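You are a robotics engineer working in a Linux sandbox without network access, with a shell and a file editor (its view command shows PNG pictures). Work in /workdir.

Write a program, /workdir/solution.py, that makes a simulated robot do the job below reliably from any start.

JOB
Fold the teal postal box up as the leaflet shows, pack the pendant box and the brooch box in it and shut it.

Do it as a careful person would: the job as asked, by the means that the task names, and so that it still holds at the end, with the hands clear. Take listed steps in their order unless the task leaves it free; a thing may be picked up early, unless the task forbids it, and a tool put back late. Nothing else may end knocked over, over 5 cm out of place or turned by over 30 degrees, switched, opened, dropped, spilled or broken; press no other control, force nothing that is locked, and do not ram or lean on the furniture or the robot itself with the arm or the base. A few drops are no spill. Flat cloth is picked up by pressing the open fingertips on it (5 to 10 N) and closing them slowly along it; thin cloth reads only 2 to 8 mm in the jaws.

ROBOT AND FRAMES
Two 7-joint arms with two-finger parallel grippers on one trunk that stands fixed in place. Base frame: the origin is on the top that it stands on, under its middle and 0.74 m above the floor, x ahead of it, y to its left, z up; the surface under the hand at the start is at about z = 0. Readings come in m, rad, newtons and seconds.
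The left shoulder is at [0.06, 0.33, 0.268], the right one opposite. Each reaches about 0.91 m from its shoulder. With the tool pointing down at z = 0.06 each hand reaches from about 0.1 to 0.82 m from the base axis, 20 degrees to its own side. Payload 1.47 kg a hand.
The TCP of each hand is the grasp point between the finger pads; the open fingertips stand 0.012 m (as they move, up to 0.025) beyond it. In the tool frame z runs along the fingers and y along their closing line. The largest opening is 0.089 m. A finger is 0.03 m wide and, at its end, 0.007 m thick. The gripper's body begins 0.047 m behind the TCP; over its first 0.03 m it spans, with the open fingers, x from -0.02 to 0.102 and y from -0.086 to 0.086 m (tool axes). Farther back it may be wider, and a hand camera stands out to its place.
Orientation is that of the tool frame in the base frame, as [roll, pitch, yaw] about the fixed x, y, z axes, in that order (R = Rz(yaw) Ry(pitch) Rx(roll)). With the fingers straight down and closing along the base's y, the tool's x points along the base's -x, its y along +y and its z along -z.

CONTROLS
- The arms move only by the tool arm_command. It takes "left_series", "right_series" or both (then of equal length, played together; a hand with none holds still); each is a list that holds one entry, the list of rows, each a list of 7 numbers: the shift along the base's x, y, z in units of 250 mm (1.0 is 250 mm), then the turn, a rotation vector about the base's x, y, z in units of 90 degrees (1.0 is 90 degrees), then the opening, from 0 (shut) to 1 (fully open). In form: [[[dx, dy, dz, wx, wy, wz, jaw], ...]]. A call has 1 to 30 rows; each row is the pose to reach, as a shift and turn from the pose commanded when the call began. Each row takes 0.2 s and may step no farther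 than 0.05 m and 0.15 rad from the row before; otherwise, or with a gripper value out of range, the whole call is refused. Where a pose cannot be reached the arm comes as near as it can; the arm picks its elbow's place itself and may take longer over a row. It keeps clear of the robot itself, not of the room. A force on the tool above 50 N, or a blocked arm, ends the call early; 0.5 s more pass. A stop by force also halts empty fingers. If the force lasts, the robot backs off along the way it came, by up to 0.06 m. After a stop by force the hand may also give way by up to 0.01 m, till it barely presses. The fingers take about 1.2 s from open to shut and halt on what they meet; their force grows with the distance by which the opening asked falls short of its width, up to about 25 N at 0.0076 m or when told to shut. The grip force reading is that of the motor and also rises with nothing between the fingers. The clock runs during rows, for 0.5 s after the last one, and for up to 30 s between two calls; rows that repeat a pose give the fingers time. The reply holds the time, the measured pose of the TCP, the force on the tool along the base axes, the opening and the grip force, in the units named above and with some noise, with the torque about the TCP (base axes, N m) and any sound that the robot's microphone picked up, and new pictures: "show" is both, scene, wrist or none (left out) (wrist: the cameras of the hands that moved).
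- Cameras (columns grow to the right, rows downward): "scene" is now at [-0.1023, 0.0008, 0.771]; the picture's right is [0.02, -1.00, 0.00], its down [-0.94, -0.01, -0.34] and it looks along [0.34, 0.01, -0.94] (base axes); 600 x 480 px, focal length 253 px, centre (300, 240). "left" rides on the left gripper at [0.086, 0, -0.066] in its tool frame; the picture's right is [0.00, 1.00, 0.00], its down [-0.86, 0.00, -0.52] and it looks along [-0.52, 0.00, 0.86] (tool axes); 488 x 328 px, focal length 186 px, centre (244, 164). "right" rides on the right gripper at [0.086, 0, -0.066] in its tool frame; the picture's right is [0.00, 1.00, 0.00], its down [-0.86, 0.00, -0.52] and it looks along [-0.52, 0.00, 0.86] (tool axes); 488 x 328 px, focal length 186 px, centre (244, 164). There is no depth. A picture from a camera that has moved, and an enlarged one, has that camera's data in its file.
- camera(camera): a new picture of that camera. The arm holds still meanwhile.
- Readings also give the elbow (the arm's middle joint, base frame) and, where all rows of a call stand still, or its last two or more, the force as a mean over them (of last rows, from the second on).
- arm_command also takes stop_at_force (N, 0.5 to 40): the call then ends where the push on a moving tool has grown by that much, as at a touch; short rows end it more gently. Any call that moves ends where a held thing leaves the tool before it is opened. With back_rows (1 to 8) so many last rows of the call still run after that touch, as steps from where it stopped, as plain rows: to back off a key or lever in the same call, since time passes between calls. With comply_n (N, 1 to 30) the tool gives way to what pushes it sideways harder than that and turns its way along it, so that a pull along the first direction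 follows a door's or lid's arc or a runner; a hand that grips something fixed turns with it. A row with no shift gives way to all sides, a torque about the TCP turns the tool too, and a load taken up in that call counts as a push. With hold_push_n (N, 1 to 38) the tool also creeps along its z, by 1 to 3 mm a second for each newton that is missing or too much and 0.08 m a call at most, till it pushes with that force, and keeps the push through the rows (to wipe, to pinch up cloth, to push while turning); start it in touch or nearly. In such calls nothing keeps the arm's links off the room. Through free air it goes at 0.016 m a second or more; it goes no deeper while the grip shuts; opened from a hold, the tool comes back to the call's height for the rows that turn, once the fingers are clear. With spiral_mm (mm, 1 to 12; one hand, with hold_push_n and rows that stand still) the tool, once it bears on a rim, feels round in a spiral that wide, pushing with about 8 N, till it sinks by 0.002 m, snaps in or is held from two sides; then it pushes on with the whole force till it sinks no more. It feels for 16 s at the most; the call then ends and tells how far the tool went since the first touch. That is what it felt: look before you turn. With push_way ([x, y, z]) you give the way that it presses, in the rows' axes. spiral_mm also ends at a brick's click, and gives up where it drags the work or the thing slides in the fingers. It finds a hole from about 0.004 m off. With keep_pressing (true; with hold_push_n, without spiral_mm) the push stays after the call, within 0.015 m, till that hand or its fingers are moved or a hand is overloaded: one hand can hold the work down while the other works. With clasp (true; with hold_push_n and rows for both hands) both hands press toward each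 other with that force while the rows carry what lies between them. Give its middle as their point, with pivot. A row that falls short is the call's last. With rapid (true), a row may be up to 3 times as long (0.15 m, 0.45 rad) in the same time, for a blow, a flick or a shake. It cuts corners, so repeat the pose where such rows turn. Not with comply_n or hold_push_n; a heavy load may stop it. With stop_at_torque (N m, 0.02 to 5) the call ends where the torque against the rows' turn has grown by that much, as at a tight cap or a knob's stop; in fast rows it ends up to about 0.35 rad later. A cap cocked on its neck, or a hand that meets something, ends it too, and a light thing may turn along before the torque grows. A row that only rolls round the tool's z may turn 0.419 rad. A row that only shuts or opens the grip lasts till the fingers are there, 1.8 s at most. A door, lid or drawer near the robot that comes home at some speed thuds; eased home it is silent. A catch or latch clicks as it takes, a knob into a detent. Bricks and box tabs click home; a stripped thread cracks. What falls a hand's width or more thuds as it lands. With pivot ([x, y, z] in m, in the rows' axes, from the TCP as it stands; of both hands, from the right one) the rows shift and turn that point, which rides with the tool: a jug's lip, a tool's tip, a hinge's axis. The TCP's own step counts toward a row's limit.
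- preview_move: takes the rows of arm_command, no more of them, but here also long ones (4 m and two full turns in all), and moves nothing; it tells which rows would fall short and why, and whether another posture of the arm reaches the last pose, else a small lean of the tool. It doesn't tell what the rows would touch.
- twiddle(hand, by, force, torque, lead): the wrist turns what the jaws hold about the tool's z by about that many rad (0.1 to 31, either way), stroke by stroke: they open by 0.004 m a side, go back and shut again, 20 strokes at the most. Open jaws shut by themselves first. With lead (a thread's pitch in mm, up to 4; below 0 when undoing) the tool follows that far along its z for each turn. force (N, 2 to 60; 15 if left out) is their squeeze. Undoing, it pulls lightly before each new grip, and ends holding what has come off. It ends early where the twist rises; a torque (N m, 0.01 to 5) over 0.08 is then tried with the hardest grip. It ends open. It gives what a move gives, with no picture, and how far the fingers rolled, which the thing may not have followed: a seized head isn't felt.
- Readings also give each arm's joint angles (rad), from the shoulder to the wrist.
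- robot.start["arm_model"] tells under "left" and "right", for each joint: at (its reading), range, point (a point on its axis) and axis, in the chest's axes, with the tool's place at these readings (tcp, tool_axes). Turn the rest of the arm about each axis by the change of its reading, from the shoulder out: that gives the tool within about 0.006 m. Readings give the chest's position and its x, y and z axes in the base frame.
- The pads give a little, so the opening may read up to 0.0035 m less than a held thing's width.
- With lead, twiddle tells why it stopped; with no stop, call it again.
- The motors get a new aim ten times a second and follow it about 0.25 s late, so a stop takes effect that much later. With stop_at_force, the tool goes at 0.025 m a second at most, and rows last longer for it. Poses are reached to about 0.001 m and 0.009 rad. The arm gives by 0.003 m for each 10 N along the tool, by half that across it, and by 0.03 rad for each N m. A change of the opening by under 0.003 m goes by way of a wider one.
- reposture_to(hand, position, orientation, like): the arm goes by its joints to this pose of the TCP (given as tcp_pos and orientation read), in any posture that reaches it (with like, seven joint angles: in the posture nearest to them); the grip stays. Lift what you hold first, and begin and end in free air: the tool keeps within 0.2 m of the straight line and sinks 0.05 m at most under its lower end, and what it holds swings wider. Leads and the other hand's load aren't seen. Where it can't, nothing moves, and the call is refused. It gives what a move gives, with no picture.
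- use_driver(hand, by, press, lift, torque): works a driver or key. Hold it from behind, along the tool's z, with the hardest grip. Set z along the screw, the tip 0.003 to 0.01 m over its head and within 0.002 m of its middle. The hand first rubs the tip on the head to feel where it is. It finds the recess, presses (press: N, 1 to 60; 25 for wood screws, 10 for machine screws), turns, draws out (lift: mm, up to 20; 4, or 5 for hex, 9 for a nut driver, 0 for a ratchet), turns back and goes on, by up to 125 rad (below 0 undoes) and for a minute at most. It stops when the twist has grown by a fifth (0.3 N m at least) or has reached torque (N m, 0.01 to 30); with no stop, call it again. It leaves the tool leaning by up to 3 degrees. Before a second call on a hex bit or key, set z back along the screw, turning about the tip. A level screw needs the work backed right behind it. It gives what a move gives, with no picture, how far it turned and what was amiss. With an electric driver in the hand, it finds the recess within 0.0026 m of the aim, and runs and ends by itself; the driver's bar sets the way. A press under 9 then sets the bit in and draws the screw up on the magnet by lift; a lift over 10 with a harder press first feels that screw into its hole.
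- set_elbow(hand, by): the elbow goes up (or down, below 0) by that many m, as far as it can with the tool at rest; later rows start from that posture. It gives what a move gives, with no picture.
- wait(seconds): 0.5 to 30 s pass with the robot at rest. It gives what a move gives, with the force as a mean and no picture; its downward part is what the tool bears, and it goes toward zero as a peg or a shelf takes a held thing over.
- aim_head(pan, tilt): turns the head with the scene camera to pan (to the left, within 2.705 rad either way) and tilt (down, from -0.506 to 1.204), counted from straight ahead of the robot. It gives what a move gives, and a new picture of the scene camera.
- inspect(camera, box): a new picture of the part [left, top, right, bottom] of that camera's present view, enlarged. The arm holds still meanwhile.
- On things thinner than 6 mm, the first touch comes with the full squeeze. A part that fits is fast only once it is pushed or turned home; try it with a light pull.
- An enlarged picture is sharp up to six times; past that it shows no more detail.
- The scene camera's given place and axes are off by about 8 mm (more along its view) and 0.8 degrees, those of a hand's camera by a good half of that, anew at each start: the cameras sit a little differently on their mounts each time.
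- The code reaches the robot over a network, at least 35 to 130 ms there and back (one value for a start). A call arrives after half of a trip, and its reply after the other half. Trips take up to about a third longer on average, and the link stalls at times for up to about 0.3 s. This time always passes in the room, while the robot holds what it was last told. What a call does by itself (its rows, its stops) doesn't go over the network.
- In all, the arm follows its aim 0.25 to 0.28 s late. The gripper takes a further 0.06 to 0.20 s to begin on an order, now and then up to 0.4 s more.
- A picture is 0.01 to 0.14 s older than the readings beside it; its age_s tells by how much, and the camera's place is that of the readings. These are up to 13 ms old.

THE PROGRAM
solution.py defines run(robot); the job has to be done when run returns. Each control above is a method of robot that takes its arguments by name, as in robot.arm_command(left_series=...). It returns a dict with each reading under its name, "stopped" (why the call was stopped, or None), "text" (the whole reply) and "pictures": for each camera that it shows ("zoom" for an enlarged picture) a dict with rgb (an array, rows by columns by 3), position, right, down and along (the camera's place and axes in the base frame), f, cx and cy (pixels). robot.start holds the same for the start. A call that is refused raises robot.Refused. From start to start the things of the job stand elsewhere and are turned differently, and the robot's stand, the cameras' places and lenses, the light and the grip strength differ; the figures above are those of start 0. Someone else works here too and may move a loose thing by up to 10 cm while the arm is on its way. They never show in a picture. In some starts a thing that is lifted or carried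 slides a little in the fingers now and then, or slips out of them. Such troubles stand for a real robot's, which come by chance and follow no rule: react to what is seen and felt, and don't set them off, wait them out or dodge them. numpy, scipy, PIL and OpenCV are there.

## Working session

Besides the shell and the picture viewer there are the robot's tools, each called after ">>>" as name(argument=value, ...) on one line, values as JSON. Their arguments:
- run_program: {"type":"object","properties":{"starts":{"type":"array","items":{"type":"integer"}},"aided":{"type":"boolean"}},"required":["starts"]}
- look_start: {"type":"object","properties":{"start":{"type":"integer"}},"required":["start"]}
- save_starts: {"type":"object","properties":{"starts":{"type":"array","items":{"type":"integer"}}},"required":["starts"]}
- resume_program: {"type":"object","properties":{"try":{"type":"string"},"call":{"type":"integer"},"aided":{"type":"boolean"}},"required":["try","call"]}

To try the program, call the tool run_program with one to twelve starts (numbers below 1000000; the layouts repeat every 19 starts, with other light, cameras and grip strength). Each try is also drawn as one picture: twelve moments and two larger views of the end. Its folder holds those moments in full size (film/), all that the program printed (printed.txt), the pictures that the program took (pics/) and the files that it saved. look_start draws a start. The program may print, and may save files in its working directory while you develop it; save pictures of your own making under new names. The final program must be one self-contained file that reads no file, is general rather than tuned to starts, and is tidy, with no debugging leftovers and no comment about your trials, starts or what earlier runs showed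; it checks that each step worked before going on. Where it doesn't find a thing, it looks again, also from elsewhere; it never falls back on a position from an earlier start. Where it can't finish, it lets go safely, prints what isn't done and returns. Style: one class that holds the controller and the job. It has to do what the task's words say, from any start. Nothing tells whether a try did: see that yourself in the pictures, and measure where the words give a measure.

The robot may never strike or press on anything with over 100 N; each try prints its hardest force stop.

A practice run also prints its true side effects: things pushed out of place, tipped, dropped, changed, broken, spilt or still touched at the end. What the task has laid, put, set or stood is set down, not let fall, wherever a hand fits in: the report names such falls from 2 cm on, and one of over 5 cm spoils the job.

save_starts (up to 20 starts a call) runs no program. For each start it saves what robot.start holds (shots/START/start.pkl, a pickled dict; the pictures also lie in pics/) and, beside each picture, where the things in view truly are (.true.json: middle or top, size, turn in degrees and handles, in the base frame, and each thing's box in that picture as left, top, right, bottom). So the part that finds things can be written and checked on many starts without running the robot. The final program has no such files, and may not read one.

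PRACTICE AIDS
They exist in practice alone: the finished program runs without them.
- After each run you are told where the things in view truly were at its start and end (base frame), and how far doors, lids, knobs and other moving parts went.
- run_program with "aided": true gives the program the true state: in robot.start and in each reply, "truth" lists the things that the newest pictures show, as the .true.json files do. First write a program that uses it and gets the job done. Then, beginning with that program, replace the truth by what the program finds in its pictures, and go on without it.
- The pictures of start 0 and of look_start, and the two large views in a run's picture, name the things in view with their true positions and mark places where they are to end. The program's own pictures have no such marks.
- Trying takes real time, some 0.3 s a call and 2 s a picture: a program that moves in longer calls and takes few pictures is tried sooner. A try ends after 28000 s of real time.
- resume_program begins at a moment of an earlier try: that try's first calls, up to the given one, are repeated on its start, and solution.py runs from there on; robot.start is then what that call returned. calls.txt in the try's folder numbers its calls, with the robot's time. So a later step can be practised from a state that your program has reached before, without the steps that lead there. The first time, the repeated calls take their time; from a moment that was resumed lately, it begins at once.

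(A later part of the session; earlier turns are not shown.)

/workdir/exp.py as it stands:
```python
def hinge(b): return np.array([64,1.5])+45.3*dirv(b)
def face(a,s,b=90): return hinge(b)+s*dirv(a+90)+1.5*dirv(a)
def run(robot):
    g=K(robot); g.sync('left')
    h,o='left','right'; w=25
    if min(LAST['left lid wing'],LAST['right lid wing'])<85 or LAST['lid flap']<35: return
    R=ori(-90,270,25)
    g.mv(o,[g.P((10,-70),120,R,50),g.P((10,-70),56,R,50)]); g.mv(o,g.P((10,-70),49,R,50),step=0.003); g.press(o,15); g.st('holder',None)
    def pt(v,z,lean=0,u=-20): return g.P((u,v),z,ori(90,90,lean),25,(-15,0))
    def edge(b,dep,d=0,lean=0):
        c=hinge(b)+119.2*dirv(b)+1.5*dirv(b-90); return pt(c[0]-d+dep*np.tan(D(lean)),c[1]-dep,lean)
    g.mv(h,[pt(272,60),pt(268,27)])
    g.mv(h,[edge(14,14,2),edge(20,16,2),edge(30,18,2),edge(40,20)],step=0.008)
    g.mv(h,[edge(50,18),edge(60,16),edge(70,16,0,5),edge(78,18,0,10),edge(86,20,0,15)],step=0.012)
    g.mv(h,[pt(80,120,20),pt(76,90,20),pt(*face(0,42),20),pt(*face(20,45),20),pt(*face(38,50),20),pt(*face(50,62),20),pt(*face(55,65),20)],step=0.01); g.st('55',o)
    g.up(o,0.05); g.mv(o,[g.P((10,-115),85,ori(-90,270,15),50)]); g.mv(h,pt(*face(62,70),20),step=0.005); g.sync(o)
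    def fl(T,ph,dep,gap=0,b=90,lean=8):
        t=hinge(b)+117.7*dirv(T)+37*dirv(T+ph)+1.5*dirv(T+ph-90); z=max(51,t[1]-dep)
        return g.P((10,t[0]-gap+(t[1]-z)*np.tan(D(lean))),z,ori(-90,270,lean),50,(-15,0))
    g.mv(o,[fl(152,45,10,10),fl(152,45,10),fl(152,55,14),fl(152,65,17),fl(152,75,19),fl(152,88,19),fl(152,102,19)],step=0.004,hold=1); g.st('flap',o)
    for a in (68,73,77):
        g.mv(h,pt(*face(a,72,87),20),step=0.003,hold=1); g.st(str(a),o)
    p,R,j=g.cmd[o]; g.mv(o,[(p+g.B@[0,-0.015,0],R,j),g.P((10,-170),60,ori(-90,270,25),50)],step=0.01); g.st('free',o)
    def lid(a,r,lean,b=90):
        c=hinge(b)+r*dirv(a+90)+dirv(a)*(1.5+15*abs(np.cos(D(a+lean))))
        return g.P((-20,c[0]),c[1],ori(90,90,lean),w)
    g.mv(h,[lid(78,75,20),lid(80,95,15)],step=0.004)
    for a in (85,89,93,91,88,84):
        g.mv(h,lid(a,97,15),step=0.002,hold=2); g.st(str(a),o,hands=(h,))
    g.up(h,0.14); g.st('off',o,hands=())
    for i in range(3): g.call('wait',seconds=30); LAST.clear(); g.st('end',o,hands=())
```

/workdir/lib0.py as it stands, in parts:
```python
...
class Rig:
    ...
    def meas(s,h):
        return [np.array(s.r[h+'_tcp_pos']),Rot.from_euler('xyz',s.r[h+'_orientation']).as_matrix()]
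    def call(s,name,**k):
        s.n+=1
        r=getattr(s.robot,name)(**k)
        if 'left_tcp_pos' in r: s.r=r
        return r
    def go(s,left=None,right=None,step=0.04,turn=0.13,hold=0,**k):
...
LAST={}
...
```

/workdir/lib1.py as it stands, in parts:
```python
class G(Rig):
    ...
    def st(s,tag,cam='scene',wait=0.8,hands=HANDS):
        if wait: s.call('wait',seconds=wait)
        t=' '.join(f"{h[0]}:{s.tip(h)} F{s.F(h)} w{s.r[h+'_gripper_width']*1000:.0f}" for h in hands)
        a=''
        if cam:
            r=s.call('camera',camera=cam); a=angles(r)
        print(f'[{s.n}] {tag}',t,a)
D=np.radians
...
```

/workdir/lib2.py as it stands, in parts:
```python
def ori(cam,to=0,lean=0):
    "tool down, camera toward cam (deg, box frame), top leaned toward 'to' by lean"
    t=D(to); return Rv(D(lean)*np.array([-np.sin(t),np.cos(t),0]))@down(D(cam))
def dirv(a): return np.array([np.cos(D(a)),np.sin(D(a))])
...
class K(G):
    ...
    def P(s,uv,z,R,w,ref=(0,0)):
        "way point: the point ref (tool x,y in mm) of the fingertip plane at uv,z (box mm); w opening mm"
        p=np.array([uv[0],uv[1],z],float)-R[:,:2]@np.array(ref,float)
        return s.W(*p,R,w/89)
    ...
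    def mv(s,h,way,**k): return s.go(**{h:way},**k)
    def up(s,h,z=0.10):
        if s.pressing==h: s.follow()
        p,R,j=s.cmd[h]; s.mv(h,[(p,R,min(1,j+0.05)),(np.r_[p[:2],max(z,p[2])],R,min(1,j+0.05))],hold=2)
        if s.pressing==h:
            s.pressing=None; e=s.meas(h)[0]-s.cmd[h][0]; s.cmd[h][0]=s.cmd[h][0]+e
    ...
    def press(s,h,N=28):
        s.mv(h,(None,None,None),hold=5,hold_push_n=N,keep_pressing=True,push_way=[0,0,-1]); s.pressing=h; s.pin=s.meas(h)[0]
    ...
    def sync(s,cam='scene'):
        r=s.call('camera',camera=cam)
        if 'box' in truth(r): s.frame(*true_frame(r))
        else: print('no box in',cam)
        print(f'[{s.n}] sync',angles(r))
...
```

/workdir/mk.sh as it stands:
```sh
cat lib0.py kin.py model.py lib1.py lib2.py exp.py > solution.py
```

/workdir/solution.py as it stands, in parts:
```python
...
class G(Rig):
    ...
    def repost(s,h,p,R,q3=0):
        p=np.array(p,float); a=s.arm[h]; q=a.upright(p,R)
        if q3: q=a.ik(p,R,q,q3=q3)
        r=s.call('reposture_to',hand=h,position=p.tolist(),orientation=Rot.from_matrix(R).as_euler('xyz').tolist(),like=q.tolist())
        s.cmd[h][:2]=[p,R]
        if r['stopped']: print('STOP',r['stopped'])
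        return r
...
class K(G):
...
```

```bash
cd /workdir
python3 - <<'EOF'
s=open('exp.py').read()
a=s.index("    g.mv(h,[pt(80,120,20)")
s=s[:a]+'''    def lid(a,r=90,lean=22,b=90):
        c=hinge(b)+r*dirv(a+90)+dirv(a)*(1.5+15*abs(np.cos(D(a+lean))))
        return g.P((-20,c[0]),c[1],ori(90,90,lean),w)
    g.mv(h,[pt(80,120,20),pt(76,90,20),pt(*face(0,42),20),pt(*face(20,45),20),pt(*face(38,55),20),lid(48,70),lid(57,92),lid(57,90)],step=0.01); g.st('57',o)
    g.up(o,0.04); g.mv(o,[g.P((10,-115),70,ori(-90,270,15),55)]); g.mv(h,lid(66),step=0.005); g.sync(o)
    def fl(T,ph,dep,gap=0,b=90,lean=10):
        t=hinge(b)+117.7*dirv(T)+37*dirv(T+ph)+1.5*dirv(T+ph-90); z=max(54,t[1]-dep)
        return g.P((10,t[0]-gap+(t[1]-z)*np.tan(D(lean))),z,ori(-90,270,lean),55,(-15,0))
    g.mv(o,[fl(156,45,8,10),fl(156,45,8),fl(156,55,13),fl(156,65,16),fl(156,75,19),fl(156,88,19),fl(156,98,19)],step=0.004,hold=1); g.st('flap',o)
    p,R,j=g.cmd[o]; g.mv(o,(p-[0,0,0.004],R,j),step=0.002); g.press(o,12); g.st('held',o)
    for aa in ((70,74),(78,82)):
        g.mv(h,[lid(a,b=88) for a in aa],step=0.003,hold=1); g.st(str(aa),o)
    p,R=g.meas(o); p0,R,j=g.cmd[o]; g.mv(o,[(p0+g.B@[0,-0.003,0.008],R,j+0.05),(p0+g.B@[0,-0.02,0.01],R,j+0.05),g.P((10,-170),60,ori(-90,270,25),60)],step=0.01); g.pressing=None; g.st('free',o)
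    for a in (86,90,93,91,88,84):
        g.mv(h,lid(a),step=0.002,hold=2); g.st(str(a),o,hands=(h,))
    g.mv(h,[lid(a) for a in (78,70,62)],step=0.004); g.st('off',o,hands=(h,))
    for i in range(3): g.call('wait',seconds=30); LAST.clear(); g.st('end',o,hands=())
'''
open('exp.py','w').write(s)
EOF
sh mk.sh
```

```text
(no output)
```

>>> resume_program(try="046_start18", call=206, aided=true)

```text
start 18: the program ran to its end; ended at 570 s after 66 calls; force stops 0; side effects: postal lid is still touched; picture: runs/048_start18/film.png
truly, at the start (base frame, m): teal postal box middle [0.188, -0.045, 0.002], turned 101.0 degrees; pendant box middle [0.24, -0.261, 0.009], turned -153.0 degrees; teal postal box inside top [0.186, -0.045, 0.003], turned 101.0 degrees; brooch box middle [0.301, 0.28, 0.009], turned 22.0 degrees; teal postal box left front ear middle [0.297, -0.135, 0.002], turned to -0.0 degrees (shut 90.0, open 0.0); teal postal box inner wall middle [0.324, -0.018, 0.002], turned to -0.0 degrees (shut 90.0, open 0.0); teal postal box right front ear middle [0.255, 0.079, 0.002], turned to -0.0 degrees (shut 90.0, open 0.0); teal postal box wall top middle [0.299, -0.023, 0.002], turned to -0.0 degrees (shut 90.0, open 0.0); teal postal box front wall middle [0.273, -0.028, 0.002], turned to -0.0 degrees (shut 90.0, open 0.0); teal postal box left side middle [0.209, -0.152, 0.002], turned to 0.0 degrees (shut 90.0, open 0.0); teal postal box right side middle [0.167, 0.062, 0.002], turned to 0.0 degrees (shut 90.0, open 0.0); teal postal box left back ear middle [0.125, -0.169, 0.002], turned to 0.0 degrees (shut 90.0, open 0.0); teal postal box back wall middle [0.103, -0.062, 0.002], turned to -0.0 degrees (shut 90.0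, open 0.0); teal postal box right back ear middle [0.082, 0.045, 0.002], turned to 0.0 degrees (shut 90.0, open 0.0)
truly, at the end (base frame, m): teal postal box middle [0.307, -0.08, 0.002], turned 1.0 degrees; pendant box middle [0.24, -0.261, 0.009], turned -153.0 degrees; teal postal box inside top [0.307, -0.079, 0.003], turned 1.0 degrees; brooch box middle [0.301, 0.28, 0.009], turned 22.0 degrees; teal postal box lid flap middle [0.308, -0.136, 0.099], turned to 17.3 degrees (shut 90.0, open 0.0); teal postal box lid middle [0.307, -0.065, 0.071], turned to 70.8 degrees (shut 90.0, open 0.0); teal postal box left lid wing middle [0.225, -0.076, 0.058], turned to 90.4 degrees (shut 90.0, open 0.0); teal postal box wall top middle [0.308, -0.141, 0.047], turned to 91.1 degrees (shut 90.0, open 0.0); teal postal box inner wall middle [0.308, -0.137, 0.024], turned to 88.0 degrees (shut 90.0, open 0.0); teal postal box front wall middle [0.308, -0.145, 0.024], turned to 89.3 degrees (shut 90.0, open 0.0); teal postal box left side middle [0.22, -0.082, 0.024], turned to 89.3 degrees (shut 90.0, open 0.0); teal postal box right lid wing middle [0.389, -0.073, 0.058], turned to 90.3 degrees (shut 90.0, open 0.0); teal postal box back wall middle [0.306, -0.014, 0.024], turned to 84.0 degrees (shut 90.0, open 0.0); teal postal box left back ear middle [0.245, -0.02, 0.024], turned to 89.1 degrees (shut 90.0, open 0.0); teal postal box right back ear middle [0.367, -0.018, 0.024], turned to 89.1 degrees (shut 90.0, open 0.0)
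truly, parts that move: teal postal box left front ear turns from 90 (shut) to 0 (open) degrees: -0 at the start, -0 to -0 on the way, -0 at the end; teal postal box inner wall turns from 90 (shut) to 0 (open) degrees: -0 at the start, -0 to 97.9 on the way, 88 at the end; teal postal box right front ear turns from 90 (shut) to 0 (open) degrees: -0 at the start, -0 to -0 on the way, -0 at the end; teal postal box wall top turns from 90 (shut) to 0 (open) degrees: -0 at the start, -0 to 91.2 on the way, 91.1 at the end; teal postal box front wall turns from 90 (shut) to 0 (open) degrees: -0 at the start, -0 to 90.6 on the way, 89.3 at the end; teal postal box left side turns from 90 (shut) to 0 (open) degrees: 0 at the start, 0 to 89.3 on the way, 89.3 at the end; teal postal box right side turns from 90 (shut) to 0 (open) degrees: 0 at the start, 0 to 89.3 on the way, 89.3 at the end; teal postal box left back ear turns from 90 (shut) to 0 (open) degrees: 0 at the start, 0 to 110.4 on the way, 89.1 at the end
[1] sync bw=13, iw=98, lbe=87, lwing=91, ls=89, lf=47, rbe=86, rwing=90, rs=89, wt=81 | 305 -84 2 y0 t0
[5] holder l:[ -1.8 278.5  61.9] F[-0.3 -0.6 -0.2] w25 r:[ 14.3 -70.5  43.7] F[-2.8 -2.7 15.5] w51 
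[11] 57 l:[-18.4  -7.7  99.5] F[ 0.6 -0.3  1.3] w25 r:[ 14.4 -70.3  43.3] F[-0.9 -2.7 14.7] w51 bw=90, fw=90, lbe=90, lid=56, rbe=90 | 306 -83 2 y0 t0
STOP 13 stopped in row 2 (right hand): the held thing left the tool; the comma
     [-0.1, 0.6, 0.0] [-0.7, 0.8, -0.2]
[17] sync lid=64 | 305 -88 2 y0 t0
[20] flap l:[-19.2 -10.3  89.5] F[-2.5  9.5  7.6] w26 r:[  8.3 -72.   47.6] F[ 2.  -8.6 -7.7] w54 lf=78 | 305 -85 2 y0 t0
[24] held l:[-19.  -11.   88.4] F[-1.   5.2  5. ] w25 r:[  9.9 -70.4  45.7] F[-5.4 -9.5 13.7] w56 lf=83 | 306 -85 2 y0 t0
[27] (70, 74) l:[-18.5 -17.7  77.6] F[-0.1  7.8  7.4] w25 r:[ 10.2 -70.   45.9] F[-3.7 -8.5 12.4] w55 lid=71, lf=93 | 306 -84 2 y1 t0
[30] (78, 82) l:[-18.1 -18.8  76.7] F[-4.3 18.  28.5] w26 r:[ 10.2 -70.3  45.5] F[-2.2 -6.8 11.3] w55 iw=89, lbe=110, rbe=110, wt=90 | 306 -85 1 y1 t0
STOP 31 stopped in row 4 (right hand): the held thing left the tool; the comma
     [-0.3, 0.1, 0.7] [0.2, -0.4, 0.4]
[36] free l:[-19.8 -22.4  65. ] F[-0.5 -0.4  1. ] w25 r:[   9.3 -178.9   63.5] F[-0.1 -0.2 -0.1] w60 lbe=90, lid=82, lf=52, rbe=90 | 307 -76 2 y1 t0
[39] 86 l:[-19.1 -25.1  60.2] F[0.1 0.8 3.5] w25 lid=85, lf=36 | 307 -78 2 y1 t0
[42] 90 l:[-19.  -26.1  58. ] F[0.5 2.1 8.5] w25 lid=86, lf=22 | 307 -78 2 y1 t0
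[45] 93 l:[-18.8 -26.4  55.4] F[-2.4  3.7 11.2] w25 lid=88, lf=1 | 307 -78 2 y1 t0
[48] 91 l:[-19.  -26.4  55.6] F[0.4 3.2 8.4] w25  | 307 -78 2 y1 t0
[51] 88 l:[-20.3 -25.   57. ] F[0.2 0.1 2.8] w25 lf=12 | 306 -78 2 y1 t0
[54] 84 l:[-20.5 -24.3  60.5] F[-1.  -0.4  1.2] w25 lid=86, lf=17 | 306 -78 2 y1 t0
[57] off l:[-19.9 -14.   91.6] F[ 0.2  0.4 -0.7] w25 bw=84, lid=71 | 307 -80 2 y1 t0
[60] end  bw=84, fw=89, iw=88, lbe=89, lwing=90, ls=89, lid=71, lf=17, rbe=89, rwing=90, rs=89, wt=91 | 307 -80 2 y1 t0
[63] end  bw=84, fw=89, iw=88, lbe=89, lwing=90, ls=89, lid=71, lf=17, rbe=89, rwing=90, rs=89, wt=91 | 307 -80 2 y1 t0
[66] end  bw=84, fw=89, iw=88, lbe=89, lwing=90, ls=89, lid=71, lf=17, rbe=89, rwing=90, rs=89, wt=91 | 307 -80 2 y1 t0
```

```bash
cd /workdir
python3 - <<'EOF'
s=open('exp.py').read()
a=s.index("    def fl(T,ph"); b=s.index("    p,R=g.meas(o); p0")
s=s[:a]+'''    def fl(T,ph,gap=0,b=90,lean=15,rho=27):
        t=hinge(b)+117.7*dirv(T)+rho*dirv(T+ph)+(1.5+gap)*dirv(T+ph-90)
        return g.P((10,t[0]),t[1],ori(-90,270,lean),55,(-15,0))
    g.mv(o,[g.P((10,-110),105,ori(-90,270,15),55),fl(155,45,12),fl(155,45),fl(155,55),fl(155,65),fl(155,75),fl(155,88),fl(155,99)],step=0.005,hold=1); g.st('flap',o)
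    g.go(left=[lid(69),lid(73)],right=[fl(159,101),fl(163,102)],step=0.003,hold=1); g.st('in',o)
    g.press(o,12); g.st('held',o)
    g.mv(h,[lid(a,b=88) for a in (77,82,84)],step=0.003,hold=1); g.st('84',o)
    if LAST['lid']<79: return
'''+s[b:]
open('exp.py','w').write(s)
EOF
sh mk.sh
```

```text
(no output)
```

>>> resume_program(try="046_start18", call=206, aided=true)

```text
start 18: the program ran to its end; ended at 566 s after 60 calls; force stops 0; side effects: postal lid is still touched; picture: runs/049_start18/film.png
truly, at the start (base frame, m): teal postal box middle [0.188, -0.045, 0.002], turned 101.0 degrees; pendant box middle [0.24, -0.261, 0.009], turned -153.0 degrees; teal postal box inside top [0.186, -0.045, 0.003], turned 101.0 degrees; brooch box middle [0.301, 0.28, 0.009], turned 22.0 degrees; teal postal box left front ear middle [0.297, -0.135, 0.002], turned to -0.0 degrees (shut 90.0, open 0.0); teal postal box inner wall middle [0.324, -0.018, 0.002], turned to -0.0 degrees (shut 90.0, open 0.0); teal postal box right front ear middle [0.255, 0.079, 0.002], turned to -0.0 degrees (shut 90.0, open 0.0); teal postal box wall top middle [0.299, -0.023, 0.002], turned to -0.0 degrees (shut 90.0, open 0.0); teal postal box front wall middle [0.273, -0.028, 0.002], turned to -0.0 degrees (shut 90.0, open 0.0); teal postal box left side middle [0.209, -0.152, 0.002], turned to 0.0 degrees (shut 90.0, open 0.0); teal postal box right side middle [0.167, 0.062, 0.002], turned to 0.0 degrees (shut 90.0, open 0.0); teal postal box left back ear middle [0.125, -0.169, 0.002], turned to 0.0 degrees (shut 90.0, open 0.0); teal postal box back wall middle [0.103, -0.062, 0.002], turned to -0.0 degrees (shut 90.0, open 0.0); teal postal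 box right back ear middle [0.082, 0.045, 0.002], turned to 0.0 degrees (shut 90.0, open 0.0)
truly, at the end (base frame, m): teal postal box middle [0.306, -0.065, 0.002], turned 1.0 degrees; pendant box middle [0.24, -0.261, 0.009], turned -153.0 degrees; teal postal box inside top [0.306, -0.064, 0.003], turned 1.0 degrees; brooch box middle [0.301, 0.28, 0.009], turned 22.0 degrees; teal postal box lid flap middle [0.307, -0.124, 0.091], turned to 26.5 degrees (shut 90.0, open 0.0); teal postal box lid middle [0.306, -0.051, 0.07], turned to 72.5 degrees (shut 90.0, open 0.0); teal postal box wall top middle [0.307, -0.127, 0.047], turned to 81.8 degrees (shut 90.0, open 0.0); teal postal box left lid wing middle [0.224, -0.062, 0.055], turned to 90.4 degrees (shut 90.0, open 0.0); teal postal box inner wall middle [0.307, -0.123, 0.025], turned to 97.2 degrees (shut 90.0, open 0.0); teal postal box front wall middle [0.307, -0.13, 0.024], turned to 89.4 degrees (shut 90.0, open 0.0); teal postal box left side middle [0.219, -0.067, 0.024], turned to 88.8 degrees (shut 90.0, open 0.0); teal postal box right lid wing middle [0.388, -0.059, 0.055], turned to 90.3 degrees (shut 90.0, open 0.0); teal postal box back wall middle [0.305, 0.001, 0.024], turned to 84.4 degrees (shut 90.0, open 0.0); teal postal box left back ear middle [0.244, -0.005, 0.024], turned to 89.1 degrees (shut 90.0, open 0.0); teal postal box right back ear middle [0.367, -0.003, 0.024], turned to 89.1 degrees (shut 90.0, open 0.0)
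truly, parts that move: teal postal box left front ear turns from 90 (shut) to 0 (open) degrees: -0 at the start, -0 to -0 on the way, -0 at the end; teal postal box inner wall turns from 90 (shut) to 0 (open) degrees: -0 at the start, -0 to 97.9 on the way, 97.2 at the end; teal postal box right front ear turns from 90 (shut) to 0 (open) degrees: -0 at the start, -0 to -0 on the way, -0 at the end; teal postal box wall top turns from 90 (shut) to 0 (open) degrees: -0 at the start, -0 to 81.8 on the way, 81.8 at the end; teal postal box front wall turns from 90 (shut) to 0 (open) degrees: -0 at the start, -0 to 90.6 on the way, 89.4 at the end; teal postal box left side turns from 90 (shut) to 0 (open) degrees: 0 at the start, 0 to 88.9 on the way, 88.8 at the end; teal postal box right side turns from 90 (shut) to 0 (open) degrees: 0 at the start, 0 to 88.9 on the way, 88.8 at the end; teal postal box left back ear turns from 90 (shut) to 0 (open) degrees: 0 at the start, 0 to 90.1 on the way, 89.1 at the end
[1] sync bw=13, iw=98, lbe=87, lwing=91, ls=89, lf=47, rbe=86, rwing=90, rs=89, wt=81 | 305 -84 2 y0 t0
[5] holder l:[ -1.8 278.5  61.9] F[ 0.  -0.3 -0.7] w25 r:[ 13.5 -70.4  44.1] F[-2.4 -2.4 16.3] w50 
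[11] 57 l:[-18.4  -8.   99.6] F[-0.1  0.8  1.5] w25 r:[ 14.1 -70.4  43.6] F[-1.8 -2.  14.9] w50 bw=90, fw=91, lbe=90, lid=56, rbe=90 | 306 -83 2 y0 t0
[15] sync lid=64 | 307 -87 2 y0 t0
[18] flap l:[-19.1 -12.7  85.4] F[-0.3  0.4  0.4] w25 r:[  7.8 -66.   62.6] F[-0.4 -0.1  0.3] w55 lid=72, lf=54 | 306 -66 2 y1 t0
[21] in l:[-19.  -20.4  76.4] F[ 0.1 -0.8 -0.6] w25 r:[  7.4 -67.2  46.3] F[-1.4 -0.1  0.7] w55 lid=78 | 306 -63 2 y1 t0
[24] held l:[-19.  -20.4  76.6] F[-0.4  0.   1.1] w25 r:[  7.6 -66.5   8.2] F[ 0.7 -0.2  0.1] w55 bw=89, lf=48 | 306 -62 2 y1 t0
[27] 84 l:[-18.3 -22.2  63. ] F[-0.3  0.1  2.4] w25 r:[  7.5 -66.9   8.3] F[ 0.9  0.3 -0.1] w55 bw=90, lid=84, lf=43 | 307 -62 2 y1 t0
[30] free l:[-18.  -21.8  62.6] F[-0.9  0.4  1.1] w25 r:[   8.1 -169.2   17.7] F[-0.7  0.1  0.5] w60 lf=41 | 307 -62 2 y1 t0
[33] 86 l:[-18.7 -24.7  60.7] F[-0.6  0.6  3.8] w25 lf=33 | 306 -64 2 y1 t0
[36] 90 l:[-18.5 -25.1  58. ] F[-2.5  3.4  7.5] w25 lid=87, lf=17 | 306 -64 2 y1 t0
[39] 93 l:[-18.3 -25.6  57.1] F[-1.1  4.3 12.9] w26 lf=10 | 306 -64 2 y1 t0
[42] 91 l:[-18.4 -25.5  57.4] F[-0.4 -0.2  7.2] w25  | 306 -64 2 y1 t0
[45] 88 l:[-18.6 -25.3  58.3] F[ 0.4 -0.7  2.6] w25 lf=17 | 306 -64 2 y1 t0
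[48] 84 l:[-19.4 -24.   61.4] F[-0.6 -0.3  0.1] w25 lf=26 | 306 -64 2 y1 t0
[51] off l:[-18.7 -13.2  92.5] F[0.8 0.  0.5] w25 bw=84, lid=72 | 306 -65 2 y1 t0
[54] end  bw=84, fw=89, iw=97, lbe=89, lwing=90, ls=89, lid=72, lf=26, rbe=89, rwing=90, rs=89, wt=82 | 306 -65 2 y1 t0
[57] end  bw=84, fw=89, iw=97, lbe=89, lwing=90, ls=89, lid=72, lf=26, rbe=89, rwing=90, rs=89, wt=82 | 306 -65 2 y1 t0
[60] end  bw=84, fw=89, iw=97, lbe=89, lwing=90, ls=89, lid=72, lf=26, rbe=89, rwing=90, rs=89, wt=82 | 306 -65 2 y1 t0
```

```bash
cd /workdir
cat > exp.py <<'EOF'
def hinge(b): return np.array([64,1.5])+45.3*dirv(b)
def face(a,s,b=90): return hinge(b)+s*dirv(a+90)+1.5*dirv(a)
def run(robot):
    g=K(robot); g.sync('left')
    h,o='left','right'
    if min(LAST['left lid wing'],LAST['right lid wing'])<85 or LAST['lid flap']<35: return
    g.mv(h,g.P((-45,290),120,ori(90),25)); g.repost(h,*g.P((-45,290),110,ori(180,90,15),25)[:2])
    R=ori(-90,270,25)
    g.mv(o,[g.P((45,-70),120,R,50),g.P((45,-70),56,R,50)]); g.mv(o,g.P((45,-70),49,R,50),step=0.003); g.press(o,22); g.st('holder',None)
    def pt(v,z,lean=0,w=0,off=6.5): return g.P((-45,v),z,ori(180,90,lean),w,(0,-w/2-off))
    def edge(b,dep,lean=22,l=0):
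        c=hinge(b)+119.2*dirv(b+l)+1.5*dirv(b+l-90); return pt(c[0]+dep*np.tan(D(lean)),c[1]-dep,lean)
    g.mv(h,[pt(270,60,22),pt(262,24,22)],hold=2)
    g.mv(h,[edge(14,17),edge(20,14),edge(30,12),edge(40,12)],step=0.008)
    g.mv(h,[edge(50,12),edge(60,12),edge(70,12),edge(80,14),edge(86,16,l=12),pt(*face(20,95),22),pt(*face(28,70),22),pt(*face(38,50),22),pt(*face(50,50),15),pt(*face(60,52),8)],step=0.012); g.st('60',o,hands=(h,))
    g.mv(h,[pt(*face(60,80,88),0),pt(*face(60,100,86),0,28),pt(*face(60,116,85),0,56)],step=0.005); g.st('corner',o,hands=(h,))
    def fl(T,ph,rho=27,b=84):
        t=hinge(b)+117.7*dirv(T)+rho*dirv(T+ph)+1.5*dirv(T+ph-90); return pt(t[0],t[1],0,56,0)
    g.mv(h,[fl(150,47,2),fl(150,52,15),fl(150,55)],step=0.005); g.st('on flap',o,hands=(h,))
    g.mv(h,[fl(151,65),fl(153,75),fl(155,85),pt(-50.5,66,0,56,0)],step=0.004,hold=1); g.st('folded',o,hands=(h,))
    g.mv(h,[pt(-51,63,0,56,0),pt(-52.5,59,0,56,0)],step=0.002,hold=1); g.st('in',o,hands=(h,))
    g.mv(h,[pt(-58,56,0,56,0),pt(-70,52,0,56,0)],step=0.002,hold=1); g.st('down',o,hands=(h,))
    for z in (48,45,49,54):
        g.mv(h,pt(-72,z,0,56,0),step=0.002,hold=2); g.st(str(z),o,hands=(h,))
    g.mv(h,pt(-72,90,0,56,0),step=0.004); g.st('off',o); g.up(o,0.05); g.mv(o,g.P((45,-150),70,R,55))
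    for i in range(3): g.call('wait',seconds=30); LAST.clear(); g.st('end',o,hands=())
EOF
sh mk.sh; python3 -c "
from solution import *
print(ori(180)[:,1])"
```

```text
[0. 1. 0.]
```

>>> resume_program(try="046_start18", call=206, aided=true)

```text
start 18: the program crashed; ended at 416 s after 8 calls; force stops 0; side effects: postal front is still touched; postal roll is still touched; picture: runs/050_start18/film.png
truly, at the start (base frame, m): teal postal box middle [0.188, -0.045, 0.002], turned 101.0 degrees; pendant box middle [0.24, -0.261, 0.009], turned -153.0 degrees; teal postal box inside top [0.186, -0.045, 0.003], turned 101.0 degrees; brooch box middle [0.301, 0.28, 0.009], turned 22.0 degrees; teal postal box left front ear middle [0.297, -0.135, 0.002], turned to -0.0 degrees (shut 90.0, open 0.0); teal postal box inner wall middle [0.324, -0.018, 0.002], turned to -0.0 degrees (shut 90.0, open 0.0); teal postal box right front ear middle [0.255, 0.079, 0.002], turned to -0.0 degrees (shut 90.0, open 0.0); teal postal box wall top middle [0.299, -0.023, 0.002], turned to -0.0 degrees (shut 90.0, open 0.0); teal postal box front wall middle [0.273, -0.028, 0.002], turned to -0.0 degrees (shut 90.0, open 0.0); teal postal box left side middle [0.209, -0.152, 0.002], turned to 0.0 degrees (shut 90.0, open 0.0); teal postal box right side middle [0.167, 0.062, 0.002], turned to 0.0 degrees (shut 90.0, open 0.0); teal postal box left back ear middle [0.125, -0.169, 0.002], turned to 0.0 degrees (shut 90.0, open 0.0); teal postal box back wall middle [0.103, -0.062, 0.002], turned to -0.0 degrees (shut 90.0, open 0.0); teal postal box right back ear middle [0.082, 0.045, 0.002], turned to 0.0 degrees (shut 90.0, open 0.0)
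truly, at the end (base frame, m): teal postal box middle [0.306, -0.084, 0.002], turned 0.0 degrees; pendant box middle [0.24, -0.261, 0.009], turned -153.0 degrees; teal postal box inside top [0.306, -0.082, 0.003], turned 0.0 degrees; brooch box middle [0.301, 0.28, 0.009], turned 22.0 degrees; teal postal box wall top middle [0.306, -0.145, 0.047], turned to 81.1 degrees (shut 90.0, open 0.0); teal postal box lid flap middle [0.305, 0.148, 0.055], turned to 47.3 degrees (shut 90.0, open 0.0); teal postal box front wall middle [0.306, -0.148, 0.024], turned to 89.8 degrees (shut 90.0, open 0.0); teal postal box inner wall middle [0.306, -0.141, 0.025], turned to 97.8 degrees (shut 90.0, open 0.0); teal postal box right side middle [0.393, -0.084, 0.024], turned to 88.7 degrees (shut 90.0, open 0.0); teal postal box left lid wing middle [0.223, 0.08, 0.042], turned to 90.6 degrees (shut 90.0, open 0.0); teal postal box lid middle [0.305, 0.082, 0.026], turned to -0.0 degrees (shut 90.0, open 0.0); teal postal box right back ear middle [0.367, -0.021, 0.025], turned to 86.5 degrees (shut 90.0, open 0.0); teal postal box left side middle [0.219, -0.084, 0.024], turned to 88.7 degrees (shut 90.0, open 0.0); teal postal box right lid wing middle [0.387, 0.081, 0.042], turned to 90.4 degrees (shut 90.0, open 0.0); teal postal box back wall middle [0.305, 0.002, 0.007], turned to 13.4 degrees (shut 90.0, open 0.0); teal postal box left back ear middle [0.244, -0.022, 0.025], turned to 86.6 degrees (shut 90.0, open 0.0)
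truly, parts that move: teal postal box left front ear turns from 90 (shut) to 0 (open) degrees: -0 at the start, -0 to -0 on the way, -0 at the end; teal postal box inner wall turns from 90 (shut) to 0 (open) degrees: -0 at the start, -0 to 97.9 on the way, 97.8 at the end; teal postal box right front ear turns from 90 (shut) to 0 (open) degrees: -0 at the start, -0 to -0 on the way, -0 at the end; teal postal box wall top turns from 90 (shut) to 0 (open) degrees: -0 at the start, -0 to 81.1 on the way, 81.1 at the end; teal postal box front wall turns from 90 (shut) to 0 (open) degrees: -0 at the start, -0 to 89.8 on the way, 89.8 at the end; teal postal box left side turns from 90 (shut) to 0 (open) degrees: 0 at the start, 0 to 88.7 on the way, 88.7 at the end; teal postal box right side turns from 90 (shut) to 0 (open) degrees: 0 at the start, 0 to 88.7 on the way, 88.7 at the end; teal postal box left back ear turns from 90 (shut) to 0 (open) degrees: 0 at the start, 0 to 86.6 on the way, 86.6 at the end
[1] sync bw=13, iw=98, lbe=87, lwing=91, ls=89, lf=47, rbe=86, rwing=90, rs=89, wt=81 | 305 -84 2 y0 t0
[7] holder l:[-45.2 289.7 110.3] F[ 0.4  0.5 -0.2] w25 r:[ 48.  -70.7  44. ] F[-4.7 -2.2 19. ] w51 
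Traceback (most recent call last):
  File "solution.py", line 357, in run
    g.mv(h,[pt(270,60,22),pt(262,24,22)],hold=2)
    ~~~~^^^^^^^^^^^^^^^^^^^^^^^^^^^^^^^^^^^^^^^^
  File "solution.py", line 188, in mv
    def mv(s,h,way,**k): return s.go(**{h:way},**k)
                                ~~~~^^^^^^^^^^^^^^^
  File "solution.py", line 56, in go
    if max(abs(x) for x in r[h+'_joint angles'][::2])>3.03: raise RuntimeError(f'{h} at limit {r[h+"_joint angles"]}')
                                                            ^^^^^^^^^^^^^^^^^^^^^^^^^^^^^^^^^^^^^^^^^^^^^^^^^^^^^^^^^^
RuntimeError: left at limit [0.909, -0.508, -0.651, 3.163, 0.251, 0.286, -3.077]
```

```bash
cd /workdir && ls && cat mk.sh && wc -l lib0.py kin.py model.py lib1.py lib2.py exp.py && cat exp.py
```

```text
dims.py
exp.py
exp_all.py
exp_close.py
exp_front.py
exp_lid.py
gv.py
kin.py
kin_test.py
lib0.py
lib1.py
lib2.py
mk.sh
model.py
mosaic.py
outline.py
pics
runs
shots
solution.py
start0
tile.py
topview.py
cat lib0.py kin.py model.py lib1.py lib2.py exp.py > solution.py
   91 lib0.py
   35 kin.py
    1 model.py
   39 lib1.py
  178 lib2.py
   26 exp.py
  370 total
def hinge(b): return np.array([64,1.5])+45.3*dirv(b)
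def face(a,s,b=90): return hinge(b)+s*dirv(a+90)+1.5*dirv(a)
def run(robot):
    g=K(robot); g.sync('left')
    h,o='left','right'
    if min(LAST['left lid wing'],LAST['right lid wing'])<85 or LAST['lid flap']<35: return
    g.mv(h,g.P((-45,290),120,ori(90),25)); g.repost(h,*g.P((-45,290),110,ori(180,90,15),25)[:2])
    R=ori(-90,270,25)
    g.mv(o,[g.P((45,-70),120,R,50),g.P((45,-70),56,R,50)]); g.mv(o,g.P((45,-70),49,R,50),step=0.003); g.press(o,22); g.st('holder',None)
    def pt(v,z,lean=0,w=0,off=6.5): return g.P((-45,v),z,ori(180,90,lean),w,(0,-w/2-off))
    def edge(b,dep,lean=22,l=0):
        c=hinge(b)+119.2*dirv(b+l)+1.5*dirv(b+l-90); return pt(c[0]+dep*np.tan(D(lean)),c[1]-dep,lean)
    g.mv(h,[pt(270,60,22),pt(262,24,22)],hold=2)
    g.mv(h,[edge(14,17),edge(20,14),edge(30,12),edge(40,12)],step=0.008)
    g.mv(h,[edge(50,12),edge(60,12),edge(70,12),edge(80,14),edge(86,16,l=12),pt(*face(20,95),22),pt(*face(28,70),22),pt(*face(38,50),22),pt(*face(50,50),15),pt(*face(60,52),8)],step=0.012); g.st('60',o,hands=(h,))
    g.mv(h,[pt(*face(60,80,88),0),pt(*face(60,100,86),0,28),pt(*face(60,116,85),0,56)],step=0.005); g.st('corner',o,hands=(h,))
    def fl(T,ph,rho=27,b=84):
        t=hinge(b)+117.7*dirv(T)+rho*dirv(T+ph)+1.5*dirv(T+ph-90); return pt(t[0],t[1],0,56,0)
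    g.mv(h,[fl(150,47,2),fl(150,52,15),fl(150,55)],step=0.005); g.st('on flap',o,hands=(h,))
    g.mv(h,[fl(151,65),fl(153,75),fl(155,85),pt(-50.5,66,0,56,0)],step=0.004,hold=1); g.st('folded',o,hands=(h,))
    g.mv(h,[pt(-51,63,0,56,0),pt(-52.5,59,0,56,0)],step=0.002,hold=1); g.st('in',o,hands=(h,))
    g.mv(h,[pt(-58,56,0,56,0),pt(-70,52,0,56,0)],step=0.002,hold=1); g.st('down',o,hands=(h,))
    for z in (48,45,49,54):
        g.mv(h,pt(-72,z,0,56,0),step=0.002,hold=2); g.st(str(z),o,hands=(h,))
    g.mv(h,pt(-72,90,0,56,0),step=0.004); g.st('off',o); g.up(o,0.05); g.mv(o,g.P((45,-150),70,R,55))
    for i in range(3): g.call('wait',seconds=30); LAST.clear(); g.st('end',o,hands=())
```

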